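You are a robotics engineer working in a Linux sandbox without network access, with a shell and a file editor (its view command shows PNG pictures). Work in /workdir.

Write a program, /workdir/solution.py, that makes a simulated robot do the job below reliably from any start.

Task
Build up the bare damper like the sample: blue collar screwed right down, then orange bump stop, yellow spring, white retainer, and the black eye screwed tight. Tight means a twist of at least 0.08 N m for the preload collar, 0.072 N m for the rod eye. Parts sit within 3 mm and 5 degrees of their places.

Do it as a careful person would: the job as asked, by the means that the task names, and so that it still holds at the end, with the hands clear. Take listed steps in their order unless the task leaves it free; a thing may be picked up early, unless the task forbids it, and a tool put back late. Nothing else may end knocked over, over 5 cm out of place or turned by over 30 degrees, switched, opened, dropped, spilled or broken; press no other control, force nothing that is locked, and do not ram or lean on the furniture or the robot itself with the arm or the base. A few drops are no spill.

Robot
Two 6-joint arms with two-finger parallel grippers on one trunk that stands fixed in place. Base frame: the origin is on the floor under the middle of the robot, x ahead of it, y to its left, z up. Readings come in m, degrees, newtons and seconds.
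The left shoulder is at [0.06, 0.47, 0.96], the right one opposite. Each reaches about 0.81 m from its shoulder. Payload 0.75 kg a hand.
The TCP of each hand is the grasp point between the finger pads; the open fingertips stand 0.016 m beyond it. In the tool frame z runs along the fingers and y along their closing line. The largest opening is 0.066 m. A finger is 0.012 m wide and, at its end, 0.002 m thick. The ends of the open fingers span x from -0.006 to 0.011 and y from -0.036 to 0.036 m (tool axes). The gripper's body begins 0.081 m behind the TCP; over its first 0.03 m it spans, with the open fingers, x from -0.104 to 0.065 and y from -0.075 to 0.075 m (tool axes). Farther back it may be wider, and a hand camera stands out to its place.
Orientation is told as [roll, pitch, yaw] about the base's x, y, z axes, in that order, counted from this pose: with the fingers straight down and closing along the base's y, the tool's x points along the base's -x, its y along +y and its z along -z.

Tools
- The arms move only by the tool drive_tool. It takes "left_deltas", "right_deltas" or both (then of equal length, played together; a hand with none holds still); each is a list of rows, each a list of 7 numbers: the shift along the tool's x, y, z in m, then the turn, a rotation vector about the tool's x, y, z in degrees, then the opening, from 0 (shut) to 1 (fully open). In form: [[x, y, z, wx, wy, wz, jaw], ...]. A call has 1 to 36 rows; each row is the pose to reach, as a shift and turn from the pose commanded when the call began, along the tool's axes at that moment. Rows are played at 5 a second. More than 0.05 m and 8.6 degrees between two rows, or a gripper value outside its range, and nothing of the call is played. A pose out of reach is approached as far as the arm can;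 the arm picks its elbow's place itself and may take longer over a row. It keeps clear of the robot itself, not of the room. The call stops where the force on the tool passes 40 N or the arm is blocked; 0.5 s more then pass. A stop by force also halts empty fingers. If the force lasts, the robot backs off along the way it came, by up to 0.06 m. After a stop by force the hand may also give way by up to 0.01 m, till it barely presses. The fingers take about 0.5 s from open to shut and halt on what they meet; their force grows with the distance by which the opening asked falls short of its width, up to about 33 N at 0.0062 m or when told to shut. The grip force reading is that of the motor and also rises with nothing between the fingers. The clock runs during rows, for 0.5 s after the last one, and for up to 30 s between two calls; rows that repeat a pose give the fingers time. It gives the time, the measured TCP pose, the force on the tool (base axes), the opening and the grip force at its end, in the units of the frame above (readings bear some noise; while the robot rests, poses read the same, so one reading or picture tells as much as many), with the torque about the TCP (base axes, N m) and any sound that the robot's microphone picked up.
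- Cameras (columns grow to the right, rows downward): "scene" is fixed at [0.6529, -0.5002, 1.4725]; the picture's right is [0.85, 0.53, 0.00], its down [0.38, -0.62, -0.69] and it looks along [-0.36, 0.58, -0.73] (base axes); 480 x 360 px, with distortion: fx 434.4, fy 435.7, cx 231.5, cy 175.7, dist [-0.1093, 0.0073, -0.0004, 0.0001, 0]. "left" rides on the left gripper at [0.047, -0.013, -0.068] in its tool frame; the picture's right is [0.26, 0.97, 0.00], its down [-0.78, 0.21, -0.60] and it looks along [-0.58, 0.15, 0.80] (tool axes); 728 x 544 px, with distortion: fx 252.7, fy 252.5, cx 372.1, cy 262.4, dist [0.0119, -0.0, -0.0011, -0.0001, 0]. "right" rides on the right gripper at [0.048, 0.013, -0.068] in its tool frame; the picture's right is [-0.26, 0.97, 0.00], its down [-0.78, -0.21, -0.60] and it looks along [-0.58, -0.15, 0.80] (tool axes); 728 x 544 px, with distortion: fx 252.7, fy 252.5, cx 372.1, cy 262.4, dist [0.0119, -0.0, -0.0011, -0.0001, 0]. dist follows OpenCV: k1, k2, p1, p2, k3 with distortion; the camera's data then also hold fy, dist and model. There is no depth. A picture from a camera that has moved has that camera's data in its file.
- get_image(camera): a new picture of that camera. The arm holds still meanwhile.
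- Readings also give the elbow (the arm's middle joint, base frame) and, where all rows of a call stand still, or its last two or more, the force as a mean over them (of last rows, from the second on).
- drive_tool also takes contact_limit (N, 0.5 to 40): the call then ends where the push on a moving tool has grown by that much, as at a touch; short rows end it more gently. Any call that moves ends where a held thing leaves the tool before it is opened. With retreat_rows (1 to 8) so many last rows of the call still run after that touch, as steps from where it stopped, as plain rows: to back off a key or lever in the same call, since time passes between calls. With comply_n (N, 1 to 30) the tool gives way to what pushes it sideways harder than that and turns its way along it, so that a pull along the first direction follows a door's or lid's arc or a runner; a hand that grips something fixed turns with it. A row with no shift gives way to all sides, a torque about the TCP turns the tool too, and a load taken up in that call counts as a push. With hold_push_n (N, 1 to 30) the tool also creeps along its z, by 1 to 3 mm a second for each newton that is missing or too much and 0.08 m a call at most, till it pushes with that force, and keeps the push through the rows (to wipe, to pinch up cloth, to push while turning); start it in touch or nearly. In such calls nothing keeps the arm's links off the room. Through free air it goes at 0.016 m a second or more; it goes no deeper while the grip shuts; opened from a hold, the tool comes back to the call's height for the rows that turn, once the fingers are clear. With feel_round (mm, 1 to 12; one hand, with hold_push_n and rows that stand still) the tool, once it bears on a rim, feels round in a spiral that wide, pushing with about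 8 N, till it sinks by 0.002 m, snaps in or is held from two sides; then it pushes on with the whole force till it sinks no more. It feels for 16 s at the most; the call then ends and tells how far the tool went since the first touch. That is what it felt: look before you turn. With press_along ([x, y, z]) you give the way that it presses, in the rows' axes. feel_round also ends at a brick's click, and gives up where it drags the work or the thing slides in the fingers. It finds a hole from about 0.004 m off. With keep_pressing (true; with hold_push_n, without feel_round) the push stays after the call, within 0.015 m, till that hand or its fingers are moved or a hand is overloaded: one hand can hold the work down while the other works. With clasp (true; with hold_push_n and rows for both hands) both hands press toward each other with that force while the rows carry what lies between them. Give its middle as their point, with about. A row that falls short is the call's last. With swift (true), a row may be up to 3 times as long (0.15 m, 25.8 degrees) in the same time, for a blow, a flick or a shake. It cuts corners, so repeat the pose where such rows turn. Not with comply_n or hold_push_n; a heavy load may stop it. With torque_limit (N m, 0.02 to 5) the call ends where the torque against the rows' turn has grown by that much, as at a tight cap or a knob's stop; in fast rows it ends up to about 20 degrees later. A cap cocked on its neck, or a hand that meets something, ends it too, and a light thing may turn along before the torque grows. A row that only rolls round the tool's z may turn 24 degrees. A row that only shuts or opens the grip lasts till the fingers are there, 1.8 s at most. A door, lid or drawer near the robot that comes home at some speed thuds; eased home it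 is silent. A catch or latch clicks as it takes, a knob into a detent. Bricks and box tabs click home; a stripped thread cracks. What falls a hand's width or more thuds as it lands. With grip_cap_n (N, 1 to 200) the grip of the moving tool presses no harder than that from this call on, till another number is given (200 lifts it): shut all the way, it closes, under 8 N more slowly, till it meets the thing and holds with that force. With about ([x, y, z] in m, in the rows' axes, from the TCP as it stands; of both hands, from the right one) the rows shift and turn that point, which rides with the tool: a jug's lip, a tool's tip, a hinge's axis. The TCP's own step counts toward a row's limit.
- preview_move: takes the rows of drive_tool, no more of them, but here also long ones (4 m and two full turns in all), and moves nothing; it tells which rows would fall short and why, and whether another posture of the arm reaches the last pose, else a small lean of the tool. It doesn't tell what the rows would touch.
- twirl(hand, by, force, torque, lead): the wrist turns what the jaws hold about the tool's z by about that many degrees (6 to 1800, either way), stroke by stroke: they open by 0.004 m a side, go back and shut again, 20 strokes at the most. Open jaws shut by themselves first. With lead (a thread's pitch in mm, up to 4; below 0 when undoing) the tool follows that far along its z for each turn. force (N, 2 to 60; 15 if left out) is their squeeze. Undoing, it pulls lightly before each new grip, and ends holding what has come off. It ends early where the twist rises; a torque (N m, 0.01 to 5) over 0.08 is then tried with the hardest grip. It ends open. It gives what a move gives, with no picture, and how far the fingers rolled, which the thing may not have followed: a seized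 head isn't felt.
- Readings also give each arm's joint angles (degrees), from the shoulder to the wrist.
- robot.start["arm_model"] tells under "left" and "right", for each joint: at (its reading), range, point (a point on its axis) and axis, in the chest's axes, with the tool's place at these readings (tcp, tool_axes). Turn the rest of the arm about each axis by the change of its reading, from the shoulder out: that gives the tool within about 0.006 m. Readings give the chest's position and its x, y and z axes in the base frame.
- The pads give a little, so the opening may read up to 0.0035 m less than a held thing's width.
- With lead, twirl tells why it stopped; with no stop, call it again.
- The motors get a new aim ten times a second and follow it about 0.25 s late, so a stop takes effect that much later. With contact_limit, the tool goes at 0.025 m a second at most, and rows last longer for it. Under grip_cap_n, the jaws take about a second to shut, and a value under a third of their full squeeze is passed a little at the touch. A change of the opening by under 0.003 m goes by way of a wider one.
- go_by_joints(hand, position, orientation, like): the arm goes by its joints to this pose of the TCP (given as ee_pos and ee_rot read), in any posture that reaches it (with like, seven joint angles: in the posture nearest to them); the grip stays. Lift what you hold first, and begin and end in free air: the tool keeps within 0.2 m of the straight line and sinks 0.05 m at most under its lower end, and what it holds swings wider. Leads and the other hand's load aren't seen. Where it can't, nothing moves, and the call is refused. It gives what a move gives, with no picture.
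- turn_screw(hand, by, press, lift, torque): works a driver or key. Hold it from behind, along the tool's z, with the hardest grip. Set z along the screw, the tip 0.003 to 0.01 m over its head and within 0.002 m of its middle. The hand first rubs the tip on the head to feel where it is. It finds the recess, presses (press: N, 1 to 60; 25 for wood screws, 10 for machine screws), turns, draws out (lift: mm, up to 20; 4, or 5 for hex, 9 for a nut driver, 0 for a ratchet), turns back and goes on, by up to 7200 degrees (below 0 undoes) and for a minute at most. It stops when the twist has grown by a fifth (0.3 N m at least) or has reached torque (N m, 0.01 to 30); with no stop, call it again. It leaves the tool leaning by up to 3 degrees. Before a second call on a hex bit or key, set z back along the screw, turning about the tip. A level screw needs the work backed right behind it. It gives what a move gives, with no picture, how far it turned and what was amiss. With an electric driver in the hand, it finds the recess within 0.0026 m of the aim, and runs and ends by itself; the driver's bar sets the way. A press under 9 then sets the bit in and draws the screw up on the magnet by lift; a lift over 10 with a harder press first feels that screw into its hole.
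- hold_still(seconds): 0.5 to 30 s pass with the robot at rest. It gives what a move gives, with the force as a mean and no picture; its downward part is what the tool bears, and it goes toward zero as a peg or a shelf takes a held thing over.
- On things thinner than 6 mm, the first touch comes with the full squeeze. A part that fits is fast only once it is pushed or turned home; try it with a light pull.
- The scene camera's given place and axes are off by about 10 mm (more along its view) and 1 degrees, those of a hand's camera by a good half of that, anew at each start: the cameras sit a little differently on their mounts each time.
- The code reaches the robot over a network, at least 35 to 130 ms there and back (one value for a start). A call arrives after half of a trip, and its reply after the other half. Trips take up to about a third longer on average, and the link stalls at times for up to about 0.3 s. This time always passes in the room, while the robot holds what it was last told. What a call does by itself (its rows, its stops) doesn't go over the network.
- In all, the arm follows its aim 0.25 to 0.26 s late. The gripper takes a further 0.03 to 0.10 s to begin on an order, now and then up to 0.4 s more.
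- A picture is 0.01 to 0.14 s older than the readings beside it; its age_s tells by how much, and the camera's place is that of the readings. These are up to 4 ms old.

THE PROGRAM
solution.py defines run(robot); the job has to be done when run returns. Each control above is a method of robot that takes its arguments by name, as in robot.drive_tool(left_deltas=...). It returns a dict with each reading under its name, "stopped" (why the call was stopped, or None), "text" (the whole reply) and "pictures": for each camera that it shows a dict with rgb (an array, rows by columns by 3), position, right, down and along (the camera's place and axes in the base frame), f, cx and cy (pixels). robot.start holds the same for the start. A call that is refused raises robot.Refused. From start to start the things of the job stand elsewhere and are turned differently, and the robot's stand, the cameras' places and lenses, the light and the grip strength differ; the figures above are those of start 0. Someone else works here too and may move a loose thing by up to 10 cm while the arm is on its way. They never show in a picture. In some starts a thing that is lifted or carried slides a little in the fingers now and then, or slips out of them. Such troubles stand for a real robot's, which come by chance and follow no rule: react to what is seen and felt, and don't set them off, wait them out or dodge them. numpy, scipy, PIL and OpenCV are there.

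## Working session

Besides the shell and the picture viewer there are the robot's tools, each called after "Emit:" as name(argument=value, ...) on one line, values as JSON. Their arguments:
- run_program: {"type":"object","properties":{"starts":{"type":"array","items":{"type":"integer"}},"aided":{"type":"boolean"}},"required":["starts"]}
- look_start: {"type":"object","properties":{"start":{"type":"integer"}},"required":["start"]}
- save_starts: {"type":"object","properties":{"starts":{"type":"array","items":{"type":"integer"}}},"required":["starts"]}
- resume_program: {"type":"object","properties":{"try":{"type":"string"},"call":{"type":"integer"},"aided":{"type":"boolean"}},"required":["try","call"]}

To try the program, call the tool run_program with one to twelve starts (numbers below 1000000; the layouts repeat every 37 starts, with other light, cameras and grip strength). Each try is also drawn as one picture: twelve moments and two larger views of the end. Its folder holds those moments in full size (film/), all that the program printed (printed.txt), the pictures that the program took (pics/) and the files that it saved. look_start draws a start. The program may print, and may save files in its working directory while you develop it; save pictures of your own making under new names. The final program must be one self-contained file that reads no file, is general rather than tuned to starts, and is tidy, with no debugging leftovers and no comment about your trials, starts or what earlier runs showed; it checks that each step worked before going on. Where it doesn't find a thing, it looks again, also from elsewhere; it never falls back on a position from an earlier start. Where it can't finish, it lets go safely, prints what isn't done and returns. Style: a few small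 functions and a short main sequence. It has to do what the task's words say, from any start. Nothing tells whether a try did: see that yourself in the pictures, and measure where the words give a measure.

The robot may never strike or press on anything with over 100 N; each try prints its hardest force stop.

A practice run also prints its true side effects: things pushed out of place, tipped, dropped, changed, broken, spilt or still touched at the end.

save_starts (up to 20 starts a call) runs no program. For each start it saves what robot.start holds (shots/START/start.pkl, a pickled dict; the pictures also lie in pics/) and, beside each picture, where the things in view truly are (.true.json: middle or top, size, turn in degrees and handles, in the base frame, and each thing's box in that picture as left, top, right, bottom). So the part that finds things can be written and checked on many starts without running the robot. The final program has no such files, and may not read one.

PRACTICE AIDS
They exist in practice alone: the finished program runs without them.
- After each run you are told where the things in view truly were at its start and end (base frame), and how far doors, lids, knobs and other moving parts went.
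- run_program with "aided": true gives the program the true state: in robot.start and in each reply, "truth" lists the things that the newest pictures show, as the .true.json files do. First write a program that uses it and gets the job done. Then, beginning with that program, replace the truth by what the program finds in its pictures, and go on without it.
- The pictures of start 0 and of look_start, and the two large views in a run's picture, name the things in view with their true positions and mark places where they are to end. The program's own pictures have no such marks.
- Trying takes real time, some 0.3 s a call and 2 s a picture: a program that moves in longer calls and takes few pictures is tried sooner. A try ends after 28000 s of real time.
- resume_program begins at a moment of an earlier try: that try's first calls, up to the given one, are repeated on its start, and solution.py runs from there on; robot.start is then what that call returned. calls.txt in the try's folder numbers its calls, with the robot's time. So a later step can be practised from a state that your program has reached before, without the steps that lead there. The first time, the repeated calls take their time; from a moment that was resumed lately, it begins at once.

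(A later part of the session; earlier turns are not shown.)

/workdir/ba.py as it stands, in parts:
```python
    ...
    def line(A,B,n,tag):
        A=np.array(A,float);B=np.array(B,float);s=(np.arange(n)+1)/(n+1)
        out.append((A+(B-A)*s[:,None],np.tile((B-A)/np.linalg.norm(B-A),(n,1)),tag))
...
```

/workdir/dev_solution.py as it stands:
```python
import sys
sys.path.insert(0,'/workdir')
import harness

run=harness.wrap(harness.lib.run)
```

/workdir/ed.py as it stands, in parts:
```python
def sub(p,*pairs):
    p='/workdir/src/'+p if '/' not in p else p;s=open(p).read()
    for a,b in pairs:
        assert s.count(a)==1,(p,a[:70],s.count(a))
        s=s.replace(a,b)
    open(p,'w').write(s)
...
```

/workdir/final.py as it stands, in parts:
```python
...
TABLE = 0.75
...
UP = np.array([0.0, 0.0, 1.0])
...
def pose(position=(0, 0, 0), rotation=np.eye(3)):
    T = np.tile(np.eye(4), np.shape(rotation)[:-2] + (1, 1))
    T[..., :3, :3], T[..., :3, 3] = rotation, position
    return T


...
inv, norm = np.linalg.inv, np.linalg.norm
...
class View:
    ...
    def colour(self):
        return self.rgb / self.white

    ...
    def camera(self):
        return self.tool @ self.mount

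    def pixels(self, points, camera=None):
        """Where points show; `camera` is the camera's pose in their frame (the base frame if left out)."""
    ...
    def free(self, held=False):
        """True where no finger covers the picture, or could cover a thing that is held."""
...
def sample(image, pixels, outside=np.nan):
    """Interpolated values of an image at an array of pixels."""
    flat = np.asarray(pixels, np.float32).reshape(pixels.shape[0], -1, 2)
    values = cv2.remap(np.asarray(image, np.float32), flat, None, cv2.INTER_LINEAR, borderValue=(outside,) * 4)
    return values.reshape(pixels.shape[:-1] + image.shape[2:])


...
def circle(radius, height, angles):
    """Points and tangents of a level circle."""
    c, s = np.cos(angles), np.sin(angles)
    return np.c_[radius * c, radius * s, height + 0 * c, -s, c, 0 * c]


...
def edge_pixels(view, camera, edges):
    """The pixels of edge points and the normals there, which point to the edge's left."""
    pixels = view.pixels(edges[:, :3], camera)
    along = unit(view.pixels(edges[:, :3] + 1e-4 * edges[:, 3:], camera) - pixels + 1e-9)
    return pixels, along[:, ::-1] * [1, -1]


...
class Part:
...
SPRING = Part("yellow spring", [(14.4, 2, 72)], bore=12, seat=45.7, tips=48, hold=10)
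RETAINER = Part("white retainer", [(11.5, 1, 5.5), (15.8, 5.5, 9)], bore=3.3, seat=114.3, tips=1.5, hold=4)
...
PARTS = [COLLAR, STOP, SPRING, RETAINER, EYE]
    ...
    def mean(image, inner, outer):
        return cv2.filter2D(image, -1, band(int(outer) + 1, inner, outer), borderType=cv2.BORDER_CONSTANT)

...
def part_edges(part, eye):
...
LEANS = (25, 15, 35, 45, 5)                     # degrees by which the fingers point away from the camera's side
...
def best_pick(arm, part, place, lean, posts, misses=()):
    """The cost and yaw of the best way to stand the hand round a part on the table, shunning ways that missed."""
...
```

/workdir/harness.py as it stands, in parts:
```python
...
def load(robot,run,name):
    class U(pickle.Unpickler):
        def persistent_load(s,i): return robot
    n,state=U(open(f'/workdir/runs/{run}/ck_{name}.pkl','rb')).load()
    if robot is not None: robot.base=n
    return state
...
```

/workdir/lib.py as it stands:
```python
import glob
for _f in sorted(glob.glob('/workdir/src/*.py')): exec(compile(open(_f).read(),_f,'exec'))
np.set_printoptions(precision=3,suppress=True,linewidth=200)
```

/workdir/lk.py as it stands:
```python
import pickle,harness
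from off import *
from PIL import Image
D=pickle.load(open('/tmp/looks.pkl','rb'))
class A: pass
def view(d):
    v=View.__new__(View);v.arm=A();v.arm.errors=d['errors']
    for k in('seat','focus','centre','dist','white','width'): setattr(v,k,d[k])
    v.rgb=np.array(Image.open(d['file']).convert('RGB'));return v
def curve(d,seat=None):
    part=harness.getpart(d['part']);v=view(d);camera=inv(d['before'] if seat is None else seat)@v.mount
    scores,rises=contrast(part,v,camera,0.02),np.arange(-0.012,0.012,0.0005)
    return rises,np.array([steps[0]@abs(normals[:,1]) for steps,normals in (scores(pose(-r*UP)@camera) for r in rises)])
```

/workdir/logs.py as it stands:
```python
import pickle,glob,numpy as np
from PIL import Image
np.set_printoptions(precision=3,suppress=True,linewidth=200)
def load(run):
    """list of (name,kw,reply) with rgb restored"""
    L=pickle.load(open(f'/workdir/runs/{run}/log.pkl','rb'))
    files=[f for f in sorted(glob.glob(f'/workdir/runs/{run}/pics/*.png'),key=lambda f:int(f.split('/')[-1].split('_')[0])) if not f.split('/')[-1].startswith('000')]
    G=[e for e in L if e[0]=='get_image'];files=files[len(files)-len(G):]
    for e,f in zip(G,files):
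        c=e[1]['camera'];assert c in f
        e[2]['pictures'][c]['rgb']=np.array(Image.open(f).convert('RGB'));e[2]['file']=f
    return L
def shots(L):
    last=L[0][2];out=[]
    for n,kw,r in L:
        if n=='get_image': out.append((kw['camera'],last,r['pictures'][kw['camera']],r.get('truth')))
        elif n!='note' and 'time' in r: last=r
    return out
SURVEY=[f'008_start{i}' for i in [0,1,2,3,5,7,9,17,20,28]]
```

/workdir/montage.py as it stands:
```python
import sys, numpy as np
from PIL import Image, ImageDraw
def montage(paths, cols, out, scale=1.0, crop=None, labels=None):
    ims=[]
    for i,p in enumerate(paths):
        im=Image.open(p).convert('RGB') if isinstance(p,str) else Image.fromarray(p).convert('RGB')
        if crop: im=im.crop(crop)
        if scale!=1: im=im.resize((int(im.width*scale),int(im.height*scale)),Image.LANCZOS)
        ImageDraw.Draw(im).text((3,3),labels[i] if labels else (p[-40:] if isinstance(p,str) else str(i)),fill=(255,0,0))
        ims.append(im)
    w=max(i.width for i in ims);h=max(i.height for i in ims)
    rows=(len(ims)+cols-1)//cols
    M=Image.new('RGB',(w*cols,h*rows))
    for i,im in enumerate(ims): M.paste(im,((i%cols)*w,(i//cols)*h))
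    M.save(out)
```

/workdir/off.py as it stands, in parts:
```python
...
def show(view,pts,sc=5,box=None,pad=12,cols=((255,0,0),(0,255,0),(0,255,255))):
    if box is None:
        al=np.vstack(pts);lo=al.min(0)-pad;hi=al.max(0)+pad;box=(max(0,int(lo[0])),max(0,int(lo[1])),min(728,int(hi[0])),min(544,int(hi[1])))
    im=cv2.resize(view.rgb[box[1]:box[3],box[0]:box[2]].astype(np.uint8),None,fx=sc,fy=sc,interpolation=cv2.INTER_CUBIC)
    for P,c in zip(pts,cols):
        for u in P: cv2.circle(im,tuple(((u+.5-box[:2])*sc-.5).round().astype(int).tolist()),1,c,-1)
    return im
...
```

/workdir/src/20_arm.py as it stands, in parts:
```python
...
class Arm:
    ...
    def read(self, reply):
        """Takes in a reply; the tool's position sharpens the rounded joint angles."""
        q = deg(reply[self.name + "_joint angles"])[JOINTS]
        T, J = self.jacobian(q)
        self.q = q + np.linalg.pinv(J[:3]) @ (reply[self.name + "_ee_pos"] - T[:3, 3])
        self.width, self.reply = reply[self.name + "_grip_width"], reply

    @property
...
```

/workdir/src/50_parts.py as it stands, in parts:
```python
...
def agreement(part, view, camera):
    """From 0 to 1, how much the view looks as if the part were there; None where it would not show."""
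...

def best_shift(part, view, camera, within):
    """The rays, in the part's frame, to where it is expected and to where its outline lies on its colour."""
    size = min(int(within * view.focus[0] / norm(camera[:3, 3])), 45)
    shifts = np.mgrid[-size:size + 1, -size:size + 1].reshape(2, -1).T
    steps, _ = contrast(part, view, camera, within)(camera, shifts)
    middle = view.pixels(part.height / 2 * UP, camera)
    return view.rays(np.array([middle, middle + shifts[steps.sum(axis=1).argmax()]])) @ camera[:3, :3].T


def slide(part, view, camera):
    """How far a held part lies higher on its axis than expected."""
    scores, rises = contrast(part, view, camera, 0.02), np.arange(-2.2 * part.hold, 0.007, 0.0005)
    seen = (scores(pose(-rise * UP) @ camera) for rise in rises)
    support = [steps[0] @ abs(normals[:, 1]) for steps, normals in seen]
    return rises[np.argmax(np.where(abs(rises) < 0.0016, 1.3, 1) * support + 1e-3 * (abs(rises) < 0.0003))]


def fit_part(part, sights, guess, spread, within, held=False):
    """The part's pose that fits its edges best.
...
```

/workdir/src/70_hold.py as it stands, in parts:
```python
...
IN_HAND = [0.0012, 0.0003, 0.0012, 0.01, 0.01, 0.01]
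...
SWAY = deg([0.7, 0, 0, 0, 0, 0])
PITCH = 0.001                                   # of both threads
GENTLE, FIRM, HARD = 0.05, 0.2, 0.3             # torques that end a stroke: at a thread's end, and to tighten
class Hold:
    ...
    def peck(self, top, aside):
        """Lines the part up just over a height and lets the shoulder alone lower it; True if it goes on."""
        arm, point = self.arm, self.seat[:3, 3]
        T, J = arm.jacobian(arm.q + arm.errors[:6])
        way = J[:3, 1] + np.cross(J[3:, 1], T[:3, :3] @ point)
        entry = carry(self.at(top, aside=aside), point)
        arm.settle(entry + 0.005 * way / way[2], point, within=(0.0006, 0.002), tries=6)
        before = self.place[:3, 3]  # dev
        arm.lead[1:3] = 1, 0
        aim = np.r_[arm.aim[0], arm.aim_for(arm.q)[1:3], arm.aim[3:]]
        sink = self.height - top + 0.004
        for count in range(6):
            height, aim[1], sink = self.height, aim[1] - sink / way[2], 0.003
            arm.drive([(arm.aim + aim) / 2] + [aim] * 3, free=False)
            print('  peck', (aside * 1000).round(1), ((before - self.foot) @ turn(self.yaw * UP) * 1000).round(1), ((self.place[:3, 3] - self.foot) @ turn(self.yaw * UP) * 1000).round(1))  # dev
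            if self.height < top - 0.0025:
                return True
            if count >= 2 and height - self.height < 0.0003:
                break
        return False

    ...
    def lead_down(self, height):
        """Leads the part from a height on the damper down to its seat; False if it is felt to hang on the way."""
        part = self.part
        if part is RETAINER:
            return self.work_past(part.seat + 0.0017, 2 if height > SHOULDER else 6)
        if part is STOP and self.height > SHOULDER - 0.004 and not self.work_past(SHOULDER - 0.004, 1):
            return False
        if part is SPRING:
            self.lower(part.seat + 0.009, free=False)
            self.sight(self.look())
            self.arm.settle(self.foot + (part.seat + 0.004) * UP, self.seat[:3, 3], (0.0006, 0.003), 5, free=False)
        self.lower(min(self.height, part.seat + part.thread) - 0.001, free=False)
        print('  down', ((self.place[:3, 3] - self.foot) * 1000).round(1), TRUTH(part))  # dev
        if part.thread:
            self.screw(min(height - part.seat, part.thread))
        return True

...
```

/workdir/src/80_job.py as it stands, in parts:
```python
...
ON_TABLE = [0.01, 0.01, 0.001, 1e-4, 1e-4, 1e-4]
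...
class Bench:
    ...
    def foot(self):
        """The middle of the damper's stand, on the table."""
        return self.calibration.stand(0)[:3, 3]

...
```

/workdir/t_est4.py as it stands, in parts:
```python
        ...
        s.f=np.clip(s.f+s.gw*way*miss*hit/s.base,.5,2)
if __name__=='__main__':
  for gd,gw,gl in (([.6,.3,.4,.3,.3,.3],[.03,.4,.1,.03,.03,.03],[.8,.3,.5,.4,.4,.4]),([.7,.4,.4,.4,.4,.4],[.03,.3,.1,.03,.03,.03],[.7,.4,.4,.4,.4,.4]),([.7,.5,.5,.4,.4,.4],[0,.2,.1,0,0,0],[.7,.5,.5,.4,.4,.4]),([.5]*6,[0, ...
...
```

View /tmp/m.png

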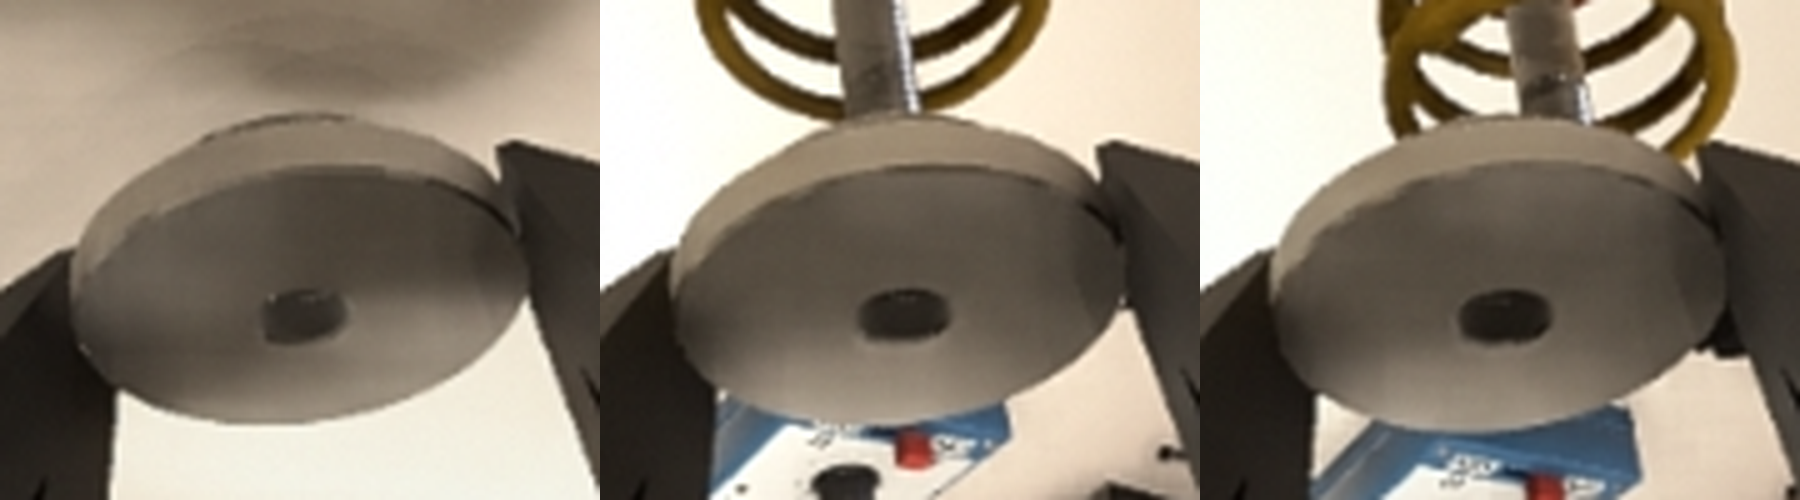

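```bash
cd /workdir && cat >> lk.py <<'E'
def plot(curves,title,xr=(-12,12),size=(560,400)):
    im=np.full((size[1],size[0],3),255,np.uint8);ys=np.concatenate([c[1] for c in curves]);lo,hi=np.nanmin(ys),np.nanmax(ys)
    f=lambda x,y:np.c_[(np.asarray(x)-xr[0])/(xr[1]-xr[0])*size[0],size[1]-(np.asarray(y)-lo)/(hi-lo)*size[1]].astype(np.int32)
    for x in range(xr[0],xr[1]+1,2): cv2.polylines(im,[f([x,x],[lo,hi])],False,(200,200,255) if x else (0,0,255))
    cv2.polylines(im,[f(xr,[0,0])],False,(0,0,255))
    for x,y,c in sorted(curves,key=lambda c:c[2]!=(120,120,120)): cv2.polylines(im,[f(x,y)],False,c,1 if c==(120,120,120) else 2,cv2.LINE_AA)
    cv2.putText(im,f'{title} {lo:.1f}..{hi:.1f}',(5,15),0,.5,(0,0,0));return im
E
python - <<'E'
import sys;sys.argv=['t_x']
from lk import *
ims=[]
for k,p in enumerate(PARTS):
    cs=[]
    for d in [d for d in D if d['part']==p.name]:
        r,c=curve(d);bad=(d['run'],p) in (('042_start211',RETAINER),('030_start40',SPRING))
        cs.append((r*1000+d['err'],c,(255,0,0) if bad else (120,120,120)))
    ims.append(plot(cs,p.name))
d=[d for d in D if d['run']=='042_start211' and d['part']==RETAINER.name][0];v=view(d)
P=[v.pixels(part_edges(RETAINER,(inv(s)@v.mount)[:3,3])[:,:3],inv(s)@v.mount) for s in (d['before'],d['after'])]
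ims.append(show(v,P,sc=4));montage(ims,3,'/tmp/m.png',labels=['']*6)
E
```

```text
(no output)
```

View /tmp/m.png

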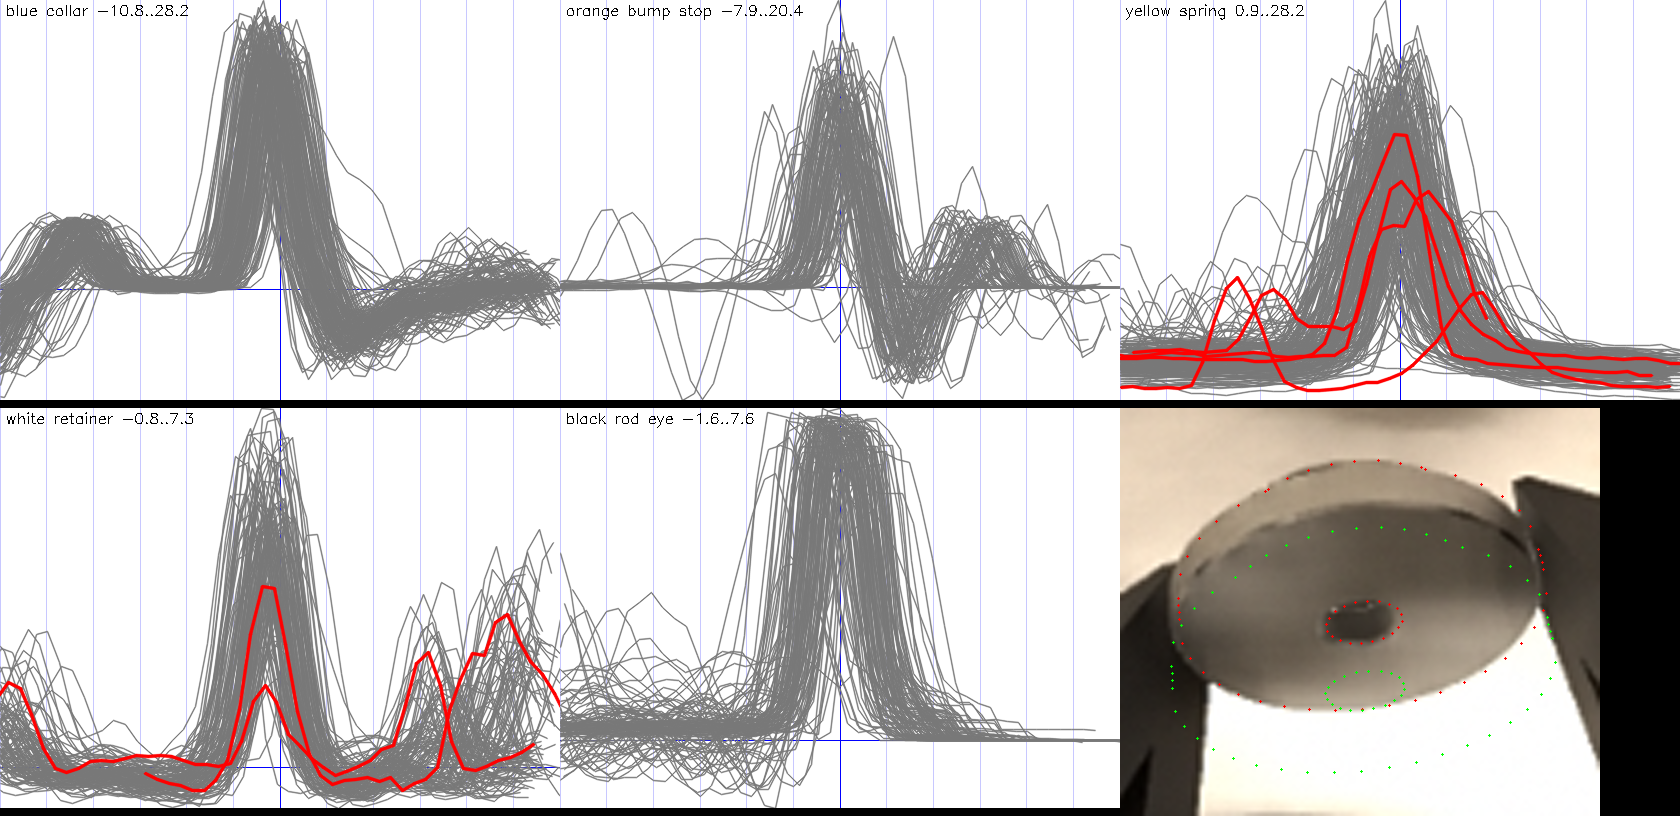

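```bash
cd /workdir && cp -r src /tmp/src_v7 && cat ed.py && python - <<'E'
import sys;sys.argv=['t_x']
from lk import *
import lib
def make(mode):
    def contrast(part, view, camera, within):
        own = view.colour.mean(axis=2)
        own = cv2.GaussianBlur(np.where(view.free(), own, np.nan), (3, 3), 0)
        def scores(camera, shifts=np.zeros((1, 2))):
            edges = part_edges(part, camera[:3, 3])
            pixels, normals = edge_pixels(view, camera, edges)
            inside, outside = (sample(own, pixels + k * normals + shifts[:, None]) for k in (2, -2))
            steps = np.nan_to_num(inside - outside)
            hole=steps[:,-20:];rim=steps[:,:-20]
            if mode==0: rim=np.clip(rim,-.03,.05);hole=np.clip(hole,-.03,.5)
            if mode==1: rim=np.clip(rim,-.03,.05);hole=np.clip(np.minimum(hole,np.roll(hole,10,axis=1)),-.03,.5)
            if mode==2: rim=np.clip(abs(rim),0,.05);hole=np.clip(np.minimum(hole,np.roll(hole,10,axis=1)),-.03,.5)
            if mode==3: rim=np.clip(abs(rim),0,.1);hole=np.clip(np.minimum(hole,np.roll(hole,10,axis=1)),-.03,.5)
            return np.c_[rim,hole], normals
        return scores
    return contrast
import lk
ims=[]
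R=[d for d in D if d['part']==RETAINER.name]
for mode in range(4):
    lk.contrast=make(mode);cs=[];ratio=[]
    for d in R:
        r,c=curve(d);x=r*1000+d['err'];cs.append((x,c,(255,0,0) if d['run']=='042_start211' else (120,120,120)))
        ratio.append(c[(abs(x+.5)>2.5)&(abs(x)<9)].max()/c[abs(x+.5)<1.6].max())
    print(mode,np.percentile(ratio,[50,90,97,100]).round(2));ims.append(plot(cs,str(mode)))
montage(ims,2,'/tmp/m.png',labels=['']*6)
E
```

```text
def sub(p,*pairs):
    p='/workdir/src/'+p if '/' not in p else p;s=open(p).read()
    for a,b in pairs:
        assert s.count(a)==1,(p,a[:70],s.count(a))
        s=s.replace(a,b)
    open(p,'w').write(s)
def between(p,a,b,new):
    "replaces from the start of a up to (not including) b; b=None: to the end"
    p='/workdir/src/'+p;s=open(p).read();i=s.index(a);j=s.index(b,i+1) if b else len(s)
    open(p,'w').write(s[:i]+new+s[j:])
0 [0.25 0.68 1.01 1.4 ]
1 [0.04 0.26 0.38 1.08]
2 [0.21 0.33 0.44 1.04]
3 [0.27 0.37 0.46 1.05]
```

View /tmp/m.png

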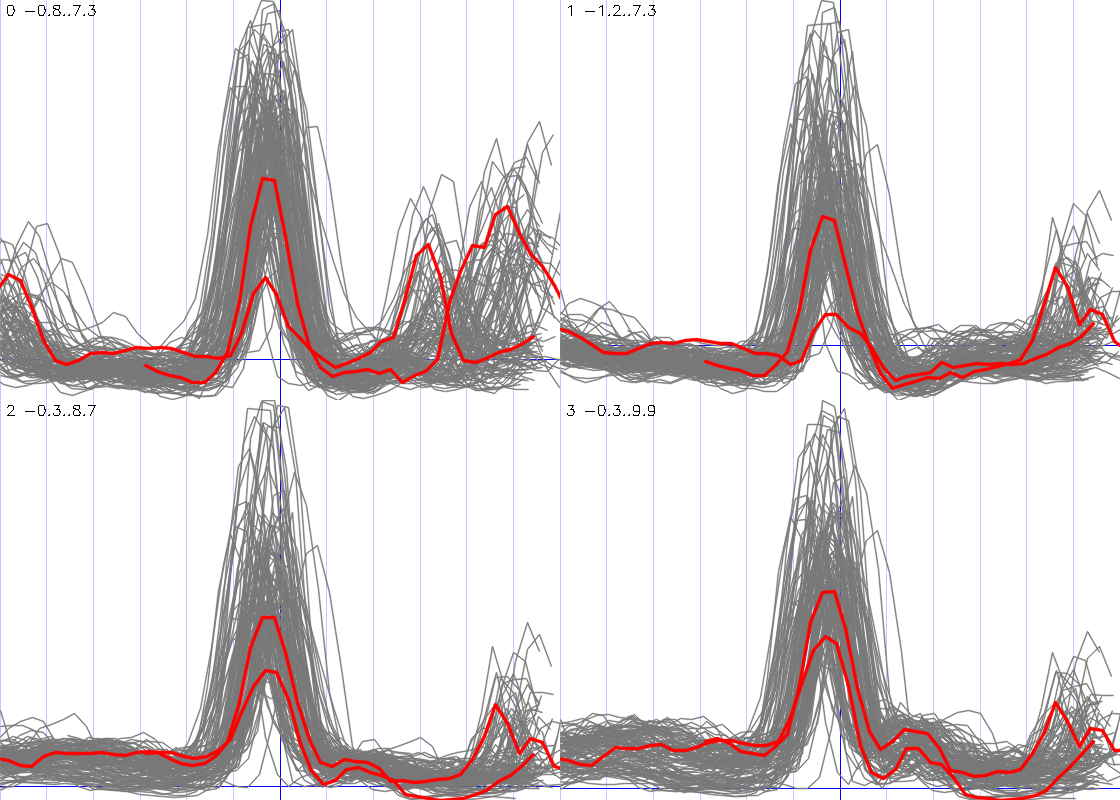

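```bash
cd /workdir && cat t_pickfit.py | head -50; cat > t_peckf.py <<'E'
import glob,pickle,numpy as np
np.set_printoptions(precision=1,suppress=True,linewidth=200)
N={'bump stop':12,'spring retainer':9,'rod eye':30,'preload collar':8.6}
rows=[]
for run in sorted(glob.glob('runs/03[3-7]*')+glob.glob('runs/042*')):
    try: L=[e for e in pickle.load(open(run+'/log.pkl','rb'))[1:] if e[0]!='note']
    except: continue
    end={t['name']:t for t in [e for e in L if e[2].get('truth')][-1][2]['truth']}
    col=[t for e in L[::-1] for t in e[2].get('truth') or [] if t['name']=='preload collar'][0]['centre']
    for i,(n,kw,r) in enumerate(L):
        if n!='drive_tool' or 'time' not in r: continue
        h='left' if 'left_deltas' in kw else 'right'
        if r[h+'_gripper_force']<15: continue
        for t in r.get('truth') or []:
            if t['name'] in N:
                off=np.hypot(*(np.array(t['centre'])-col)[:2])*1000;foot=t['centre'][2]*1000-750-N[t['name']]/2
                top=86.5 if 'collar' in t['name'] else 133.5
                if off<12 and abs(foot-top)<1.3 and np.linalg.norm(np.array(t['centre'])-r[h+'_ee_pos'])<0.04: rows.append((run[5:],i+1,t['name'],r[h+'_mean force'][2] if h+'_mean force' in r else r[h+'_ft_force'][2],off,t['tilt']))
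for n in N:
    a=np.array([r[3:] for r in rows if r[2]==n]);print(n,len(a),'Fz',np.percentile(a[:,0],[10,50,90,100]),'off',np.percentile(a[:,1],[50,90,100]),'tilt',np.percentile(a[:,2],[50,90,100]))
for r in sorted(rows,key=lambda r:-r[3]*r[4])[:12]: print(r)
E
python t_peckf.py
```

```text
from off import *
import harness,lib
from harness import getpart
name=sys.argv[1];part=[p for p in PARTS if p.name.endswith(name)][0]
G=pickle.load(open(f'/tmp/picks_{name}.pkl','rb'))
rng=np.random.default_rng(0)
for g in G:
    t=g[0].true;res=[];ms=[]
    c=[fit_part(part,[(v,v.camera) for v in g[::-1]],pose((*(t[:2]+o),TABLE)),ON_TABLE,0.008) for o in ((0,0),(.005,0),(-.005,0),(0,.005),(0,-.005))]
    c=max(c,key=lambda P:sum(agreement(part,v,inv(P)@v.camera) or 0 for v in g))[:2,3]
    for k in range(6):
        place=pose((*(c+rng.uniform(-.007,.007,2)),TABLE));e=[]
        for i,within in zip(range(len(g)),(0.012,0.008,0.005)):
            place=fit_part(part,[(v,v.camera) for v in g[:i+1]],place,ON_TABLE,within)
            e.append((place[:2,3]-t[:2])*1000)
            if i==0: ms.append(agreement(part,g[0],inv(place)@g[0].camera) or 0)
        res.append(e)
    res=np.array(res);ref=(c-t[:2])*1000
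    print(g[0].run,g[0].n,len(g),ref.round(1),'dev first',abs(res[:,0]-ref).max().round(1),'last',abs(res[:,-1]-ref).max().round(1),'agree',np.round([min(ms),max(ms)],2),np.round([agreement(part,v,inv(place)@v.camera) or 0 for v in g],2))
bump stop 78 Fz [ 0.8  4.   7.3 11.8] off [1.4 2.8 5. ] tilt [1. 2. 2.]
spring retainer 85 Fz [ 1.6  4.6  8.6 12.2] off [2.  2.6 3.2] tilt [1.  3.6 7. ]
rod eye 67 Fz [ 2.   4.5  8.2 11.2] off [2.  3.3 5.4] tilt [1. 2. 3.]
preload collar 24 Fz [2.3 3.1 4.  5.9] off [1.  2.2 2.2] tilt [1. 2. 4.]
('034_start73', 282, 'spring retainer', 12.18, np.float64(3.0000000000000027), 7)
('035_start79', 168, 'bump stop', 7.25, np.float64(5.000000000000004), 1)
('035_start84', 332, 'rod eye', 11.2, np.float64(3.162277660168382), 1)
('033_start71', 156, 'bump stop', 11.76, np.float64(2.999999999999975), 1)
('036_start87', 458, 'rod eye', 11.01, np.float64(2.828427124746191), 1)
('037_start100', 289, 'rod eye', 8.66, np.float64(3.162277660168382), 2)
('037_start100', 305, 'rod eye', 6.09, np.float64(4.472135954999583), 2)
('036_start90', 304, 'spring retainer', 8.19, np.float64(3.162277660168382), 1)
('033_start71', 147, 'bump stop', 8.52, np.float64(3.0000000000000027), 1)
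('033_start71', 155, 'bump stop', 8.43, np.float64(2.999999999999975), 1)
('036_start90', 376, 'rod eye', 8.32, np.float64(3.0000000000000027), 1)
('033_start69', 156, 'bump stop', 10.3, np.float64(2.2360679774997854), 2)
```

```bash
cd /workdir && cat t_plan3.py | head -60; cat >> t_peckf.py <<'E'
rows=[]
for run in sorted(glob.glob('runs/03[0-7]*')+glob.glob('runs/042*')):
    try: L=[e for e in pickle.load(open(run+'/log.pkl','rb'))[1:] if e[0]!='note']
    except: continue
    col=[t for e in L[::-1] for t in e[2].get('truth') or [] if t['name']=='preload collar'][0]['centre']
    for i,(n,kw,r) in enumerate(L):
        if n!='drive_tool' or 'time' not in r: continue
        h='left' if 'left_deltas' in kw else 'right'
        if r[h+'_gripper_force']<15: continue
        for t in r.get('truth') or []:
            if t['name'] in N:
                off=np.hypot(*(np.array(t['centre'])-col)[:2])*1000;foot=t['centre'][2]*1000-750-N[t['name']]/2
                top=86.5 if 'collar' in t['name'] else 133.5
                if off<12 and 2<foot-top<14 and np.linalg.norm(np.array(t['centre'])-r[h+'_ee_pos'])<0.04: rows.append((run[5:],i+1,t['name'],r[h+'_ft_force'][2]))
a=np.array([r[3] for r in rows]);print('free',len(a),np.percentile(a,[0,1,10,50,90,99,100]))
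E
python t_peckf.py | tail -1
```

```text
from t_plan import *
import lib,collections
rng=np.random.default_rng(int(sys.argv[1]));N=collections.Counter()
for i in range(int(sys.argv[1])%2,37,2):
    B=bench(i)
    if B is None: continue
    g=GRID[::40,::40].reshape(-1,2);B.bare=g[(g[:,0]>.22)&(g[:,0]<.6)&(abs(g[:,1])<.35)]
    o=[];t0=time.time()
    for p in PARTS:
        keep=B.places[p];s=''
        for k in range(3):
            q=keep
            while k:
                a=rng.uniform(0,6.28);q=keep+rng.uniform(.06,.1)*np.array([np.cos(a),np.sin(a),0]);P=B.posts(p)
                if (norm(P[:,:2]-q[:2],axis=1)-P[:,2]-p.radius).min()>0.008 and q[0]>.22: break
            B.places[p]=q;relay=[]
            lib.print=lambda *a:relay.append(a);B.bring=lambda *a:None;B.withdraw=lambda *a:None
            B.set_out(p);c,h,y=B.plan(p,B.places[p])
            kind='NONE' if h is None else 'relay' if relay else 'direct';N[kind,k>0]+=1
            s+=' NONE%s'%q[:2].round(2) if h is None else ' %3.1f%s'%(c+(relay[0][3] if relay else 0),'R' if relay else ' ')
        o.append(s)
        B.calibration.covers[0].append((p.radius,p.seat,p.seat+p.height));del B.places[p]
    print(str(i).ljust(2),B.foot[:2].round(2),'|'.join(o),round(time.time()-t0),flush=True)
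print(N)
free 1259 [-6.6 -5.7 -3.2  0.1  3.6  4.5  5. ]
```

```bash
cd /workdir && cat > t_cover.py <<'E'
import sys,time,harness,lib
from off import *
def bench(run,part):
    B=harness.load(None,run,'survey')
    for p in PARTS[:PARTS.index(part)]:
        B.calibration.covers[0].append((p.radius,p.seat,p.seat+p.height));B.places.pop(p,None)
    return B
def pickable(B,part,q,leans):
    posts=B.posts(part)
    return any(np.isfinite(lib.best_pick(arm,part,q,lean,posts)[0]) for lean in leans for arm in sorted(B.arms,key=lambda a:norm(q-a.points[1])))
def chart(run,part,leans,step=0.02):
    B=bench(run,part);P=B.posts(part);im=np.full((420,420,3),255,np.uint8);f=lambda p:(int((B.foot[1]-p[1])*1000+210),int((B.foot[0]-p[0])*1000+210));bad=n=0
    for x,y,r,t in P: cv2.circle(im,f((x,y)),int(r*1000),(0,0,0) if t>.01 else (150,150,150),-1)
    for dx in np.arange(-.16,.17,step):
        for dy in np.arange(-.2,.21,step):
            q=B.foot+[dx,dy,0]
            if (norm(P[:,:2]-q[:2],axis=1)-P[:,2]).min()<part.radius-.004 or np.hypot(dx,dy)>.2: continue
            ok=pickable(B,part,q,leans);cv2.circle(im,f(q),4,(0,200,0) if ok else (255,0,0),-1);n+=1;bad+=not ok
    return im,f'{run} {B.foot[:2].round(2)} {bad}/{n}'
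if __name__=='__main__':
    out=[chart(r,RETAINER,LEANS) for r in ['042_start211','037_start97','037_start98','036_start87','036_start88','036_start90','036_start92','037_start101']]
    montage([o[0] for o in out],4,'/tmp/m.png',labels=[o[1] for o in out])
E
time python t_cover.py
```

```text
real	6m3.194s
user	6m0.338s
sys	0m2.910s
```

View /tmp/m.png

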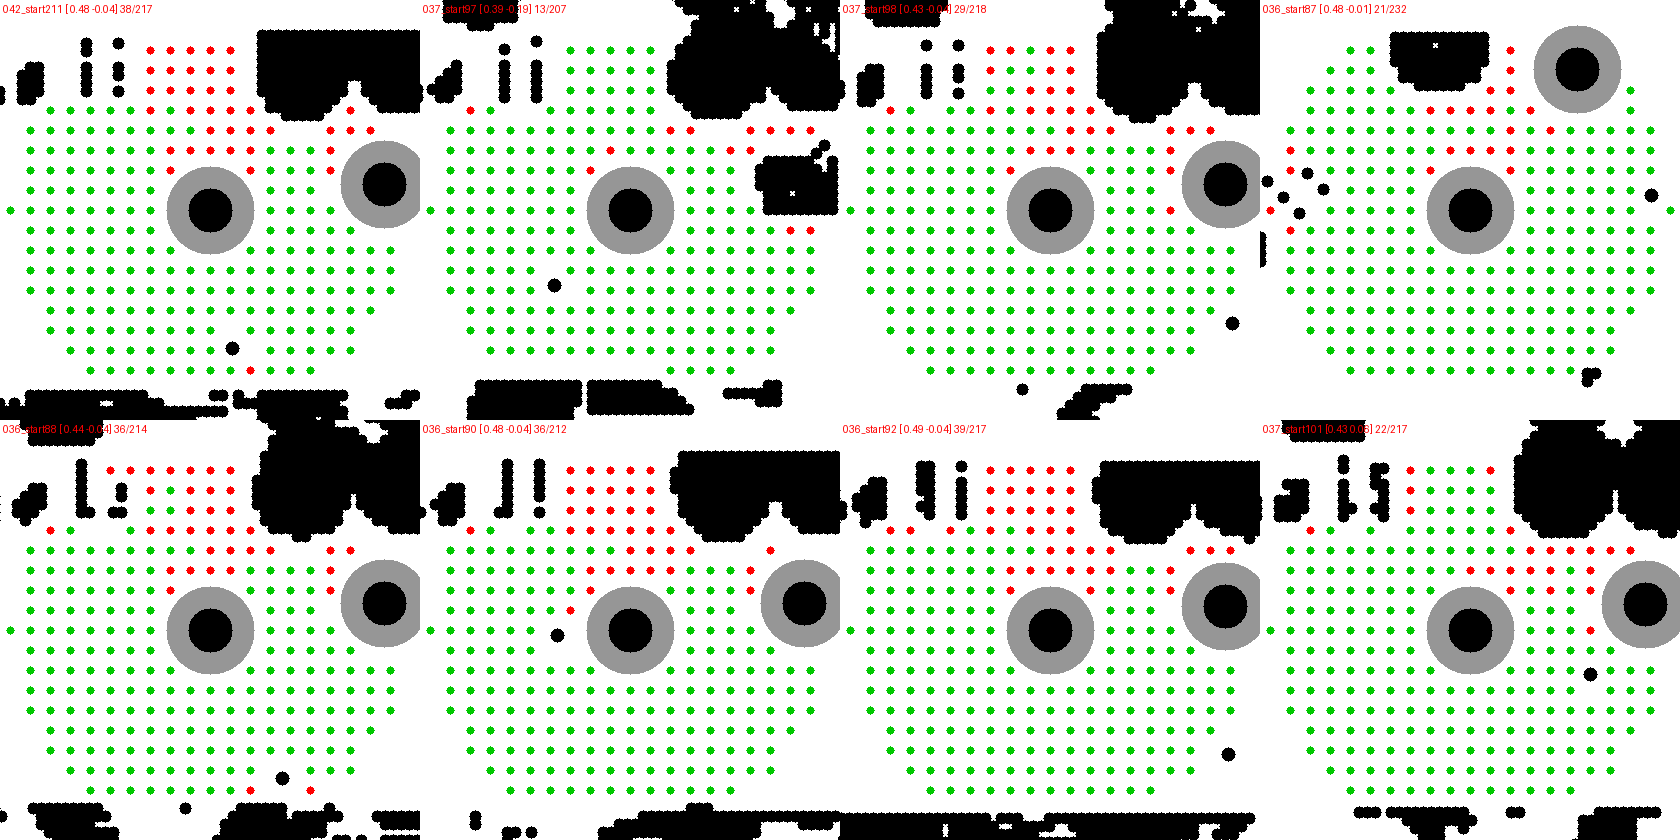

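```bash
cd /workdir && cat t_picks.py; ls /tmp/picks_* 2>/dev/null; python - <<'E'
from ed import sub
sub('50_parts.py',("""        if part is RETAINER:
            steps = np.clip(steps, -0.03, np.where(norm(edges[:, :2], axis=1) < 0.005, 0.5, 0.05))
""","""        if part is RETAINER:                    # its rim is faint; its hole is darker than both sides
            rim, hole = np.split(steps, [-20], axis=1)
            steps = np.c_[np.minimum(abs(rim), 0.05), np.minimum(hole, np.roll(hole, 10, axis=1)).clip(-0.03, 0.5)]
"""))
sub('70_hold.py',("""        for count in range(6):
            height, aim[1], sink""","""        for count in range(6):
            if arm.force[2] > PRESSED:
                break
            height, aim[1], sink"""),
("""PITCH = 0.001 ""","""PRESSED = 12                                    # newtons, more than the joints' friction alone shows
PITCH = 0.001 """))
sub('20_arm.py',("""        self.width, self.reply = reply[self.name + "_grip_width"], reply
""","""        self.width, self.force, self.reply = reply[self.name + "_grip_width"], reply[self.name + "_ft_force"], reply
"""))
E
```

```text
"""dump the views of all picks to /tmp/picks_<part>.pkl"""
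from off import *
import harness,glob,os
from harness import getpart,TN
out={p.name:[] for p in PARTS}
for run in sys.argv[1:]:
    run=os.path.basename(run)
    try: b,vs=views_of(run)
    except Exception as e: print(run,e);continue
    for part in PARTS:
        groups=[]
        for v in vs[16:]:
            t=v.truth.get(TN[part.name])
            if not t or t['tilt']>5 or t['centre'][2]>TABLE+part.height/2+0.004: continue
            T=v.tool
            if norm(T[:2,3]-t['centre'][:2])<0.03 and T[2,3]<TABLE+part.tips+0.11 and v.width>part.width+0.008:
                v.true=np.array(t['centre']);v.run=run;v.yaw=t['yaw']
                if groups and v.n-groups[-1][-1].n<13 and T[2,3]<groups[-1][-1].tool[2,3]: groups[-1].append(v)
                else: groups.append([v])
        out[part.name]+=groups
for k,g in out.items():
    pickle.dump(g,open(f'/tmp/picks_{k.split()[-1]}.pkl','wb'));print(k,len(g))
```

```bash
cd /workdir && sed -i 's/    for part in PARTS:$/    for part in [RETAINER]:/' t_picks.py && python t_picks.py runs/03[03-7]* runs/042* 2>&1 | tail -3 && cat > t_pickcmp.py <<'E'
from off import *
import harness,lib
part=RETAINER
G=pickle.load(open('/tmp/picks_retainer.pkl','rb'))
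s=open('/tmp/src_v7/50_parts.py').read();ns=dict(lib.__dict__);exec(s[s.index('def contrast'):s.index('def best_shift')],ns)
new,old=lib.contrast,ns['contrast']
res={0:[],1:[]}
for g in G:
    t=g[0].true;rng=np.random.default_rng(0)
    c=[fit_part(part,[(v,v.camera) for v in g[::-1]],pose((*(t[:2]+o),TABLE)),ON_TABLE,0.008) for o in ((0,0),(.005,0),(-.005,0),(0,.005),(0,-.005))]
    c=max(c,key=lambda P:sum(agreement(part,v,inv(P)@v.camera) or 0 for v in g))[:2,3]
    offs=rng.uniform(-.007,.007,(3,2));line=[]
    for m,f in enumerate((old,new)):
        lib.contrast=f;E=[]
        for o in offs:
            place=pose((*(c+o),TABLE));e=[]
            for i,within in zip(range(len(g)),(0.012,0.008,0.005)):
                place=fit_part(part,[(v,v.camera) for v in g[:i+1]],place,ON_TABLE,within);e.append(norm(place[:2,3]-c)*1000)
            E.append((e[0],e[-1]))
        res[m].append(np.max(E,axis=0));line.append(np.max(E,axis=0).round(1))
    if np.max(line)>2: print(g[0].run,g[0].n,len(g),line)
for m in res: print(m,np.percentile(res[m],[50,90,100],axis=0).T)
E
time python t_pickcmp.py
```

```text
yellow spring 0
white retainer 57
black rod eye 0
036_start87 291 3 [array([0.5, 5.5]), array([0.5, 5.5])]
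036_start87 336 3 [array([0.2, 5.4]), array([0.2, 5.4])]
0 [[0.29  0.613 1.296]
 [0.008 0.062 5.522]]
1 [[0.29  0.613 1.296]
 [0.007 0.046 5.522]]
real	1m24.533s
user	1m19.926s
sys	0m4.784s
```

```bash
cd /workdir && python - <<'E'
import sys;sys.argv=['t_x']
from lk import *
import lib
s=open('/tmp/src_v7/50_parts.py').read();ns=dict(lib.__dict__);exec(s[s.index('def contrast'):s.index('def best_shift')],ns)
new,old=lib.contrast,ns['contrast']
R=[d for d in D if d['part']==RETAINER.name]
for name,f in (('old',old),('new',new)):
    lib.contrast=f
    e=np.array([slide(RETAINER,view(d),inv(d['before'])@d['mount'])*1000+d['err'] for d in R]);print(name,np.percentile(e,[0,5,50,95,100]).round(1))
    d=dict([d for d in R if d['run']=='042_start211'][0]);seat=d['before'].copy()
    for n in ('284','289','311'):
        d['file']=f'runs/039_start211/pics/{n}_right.png';v=view(d)
        upper=v.rgb[:272:2,::2].reshape(-1,3);v.white=np.median(upper[upper[:,2]>=np.percentile(upper[:,2],60)],axis=0).astype(np.float32)
        rise=slide(RETAINER,v,inv(seat)@v.mount);seat=seat@pose(rise*(abs(rise)>0.002)*UP);seat[1,3]=0
        seat[:3,3]=fit_part(RETAINER,[(v,v.mount)],seat,IN_HAND,0.0015,held=True)[:3,3]
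        print('  ',n,round(rise*1000,1),((inv(d['before'])@seat)[:3,3]*1000).round(1))
E
```

```text
old [-1.9 -1.6 -0.5  0.4  6.1]
   284 6.2 [ 1.  -0.7  5.6]
   289 2.7 [ 2.4 -0.2  8.2]
   311 0.2 [5.1 0.2 8.3]
new [-1.9 -1.6 -0.6  0.3  1.3]
   284 -0.3 [ 0.  -0.5 -0.8]
   289 0.2 [ 0.2 -0.5 -0.9]
   311 0.2 [-0.2 -0.4 -0.4]
```

```bash
cd /workdir && cp dev_solution.py solution.py
```

```text
(no output)
```

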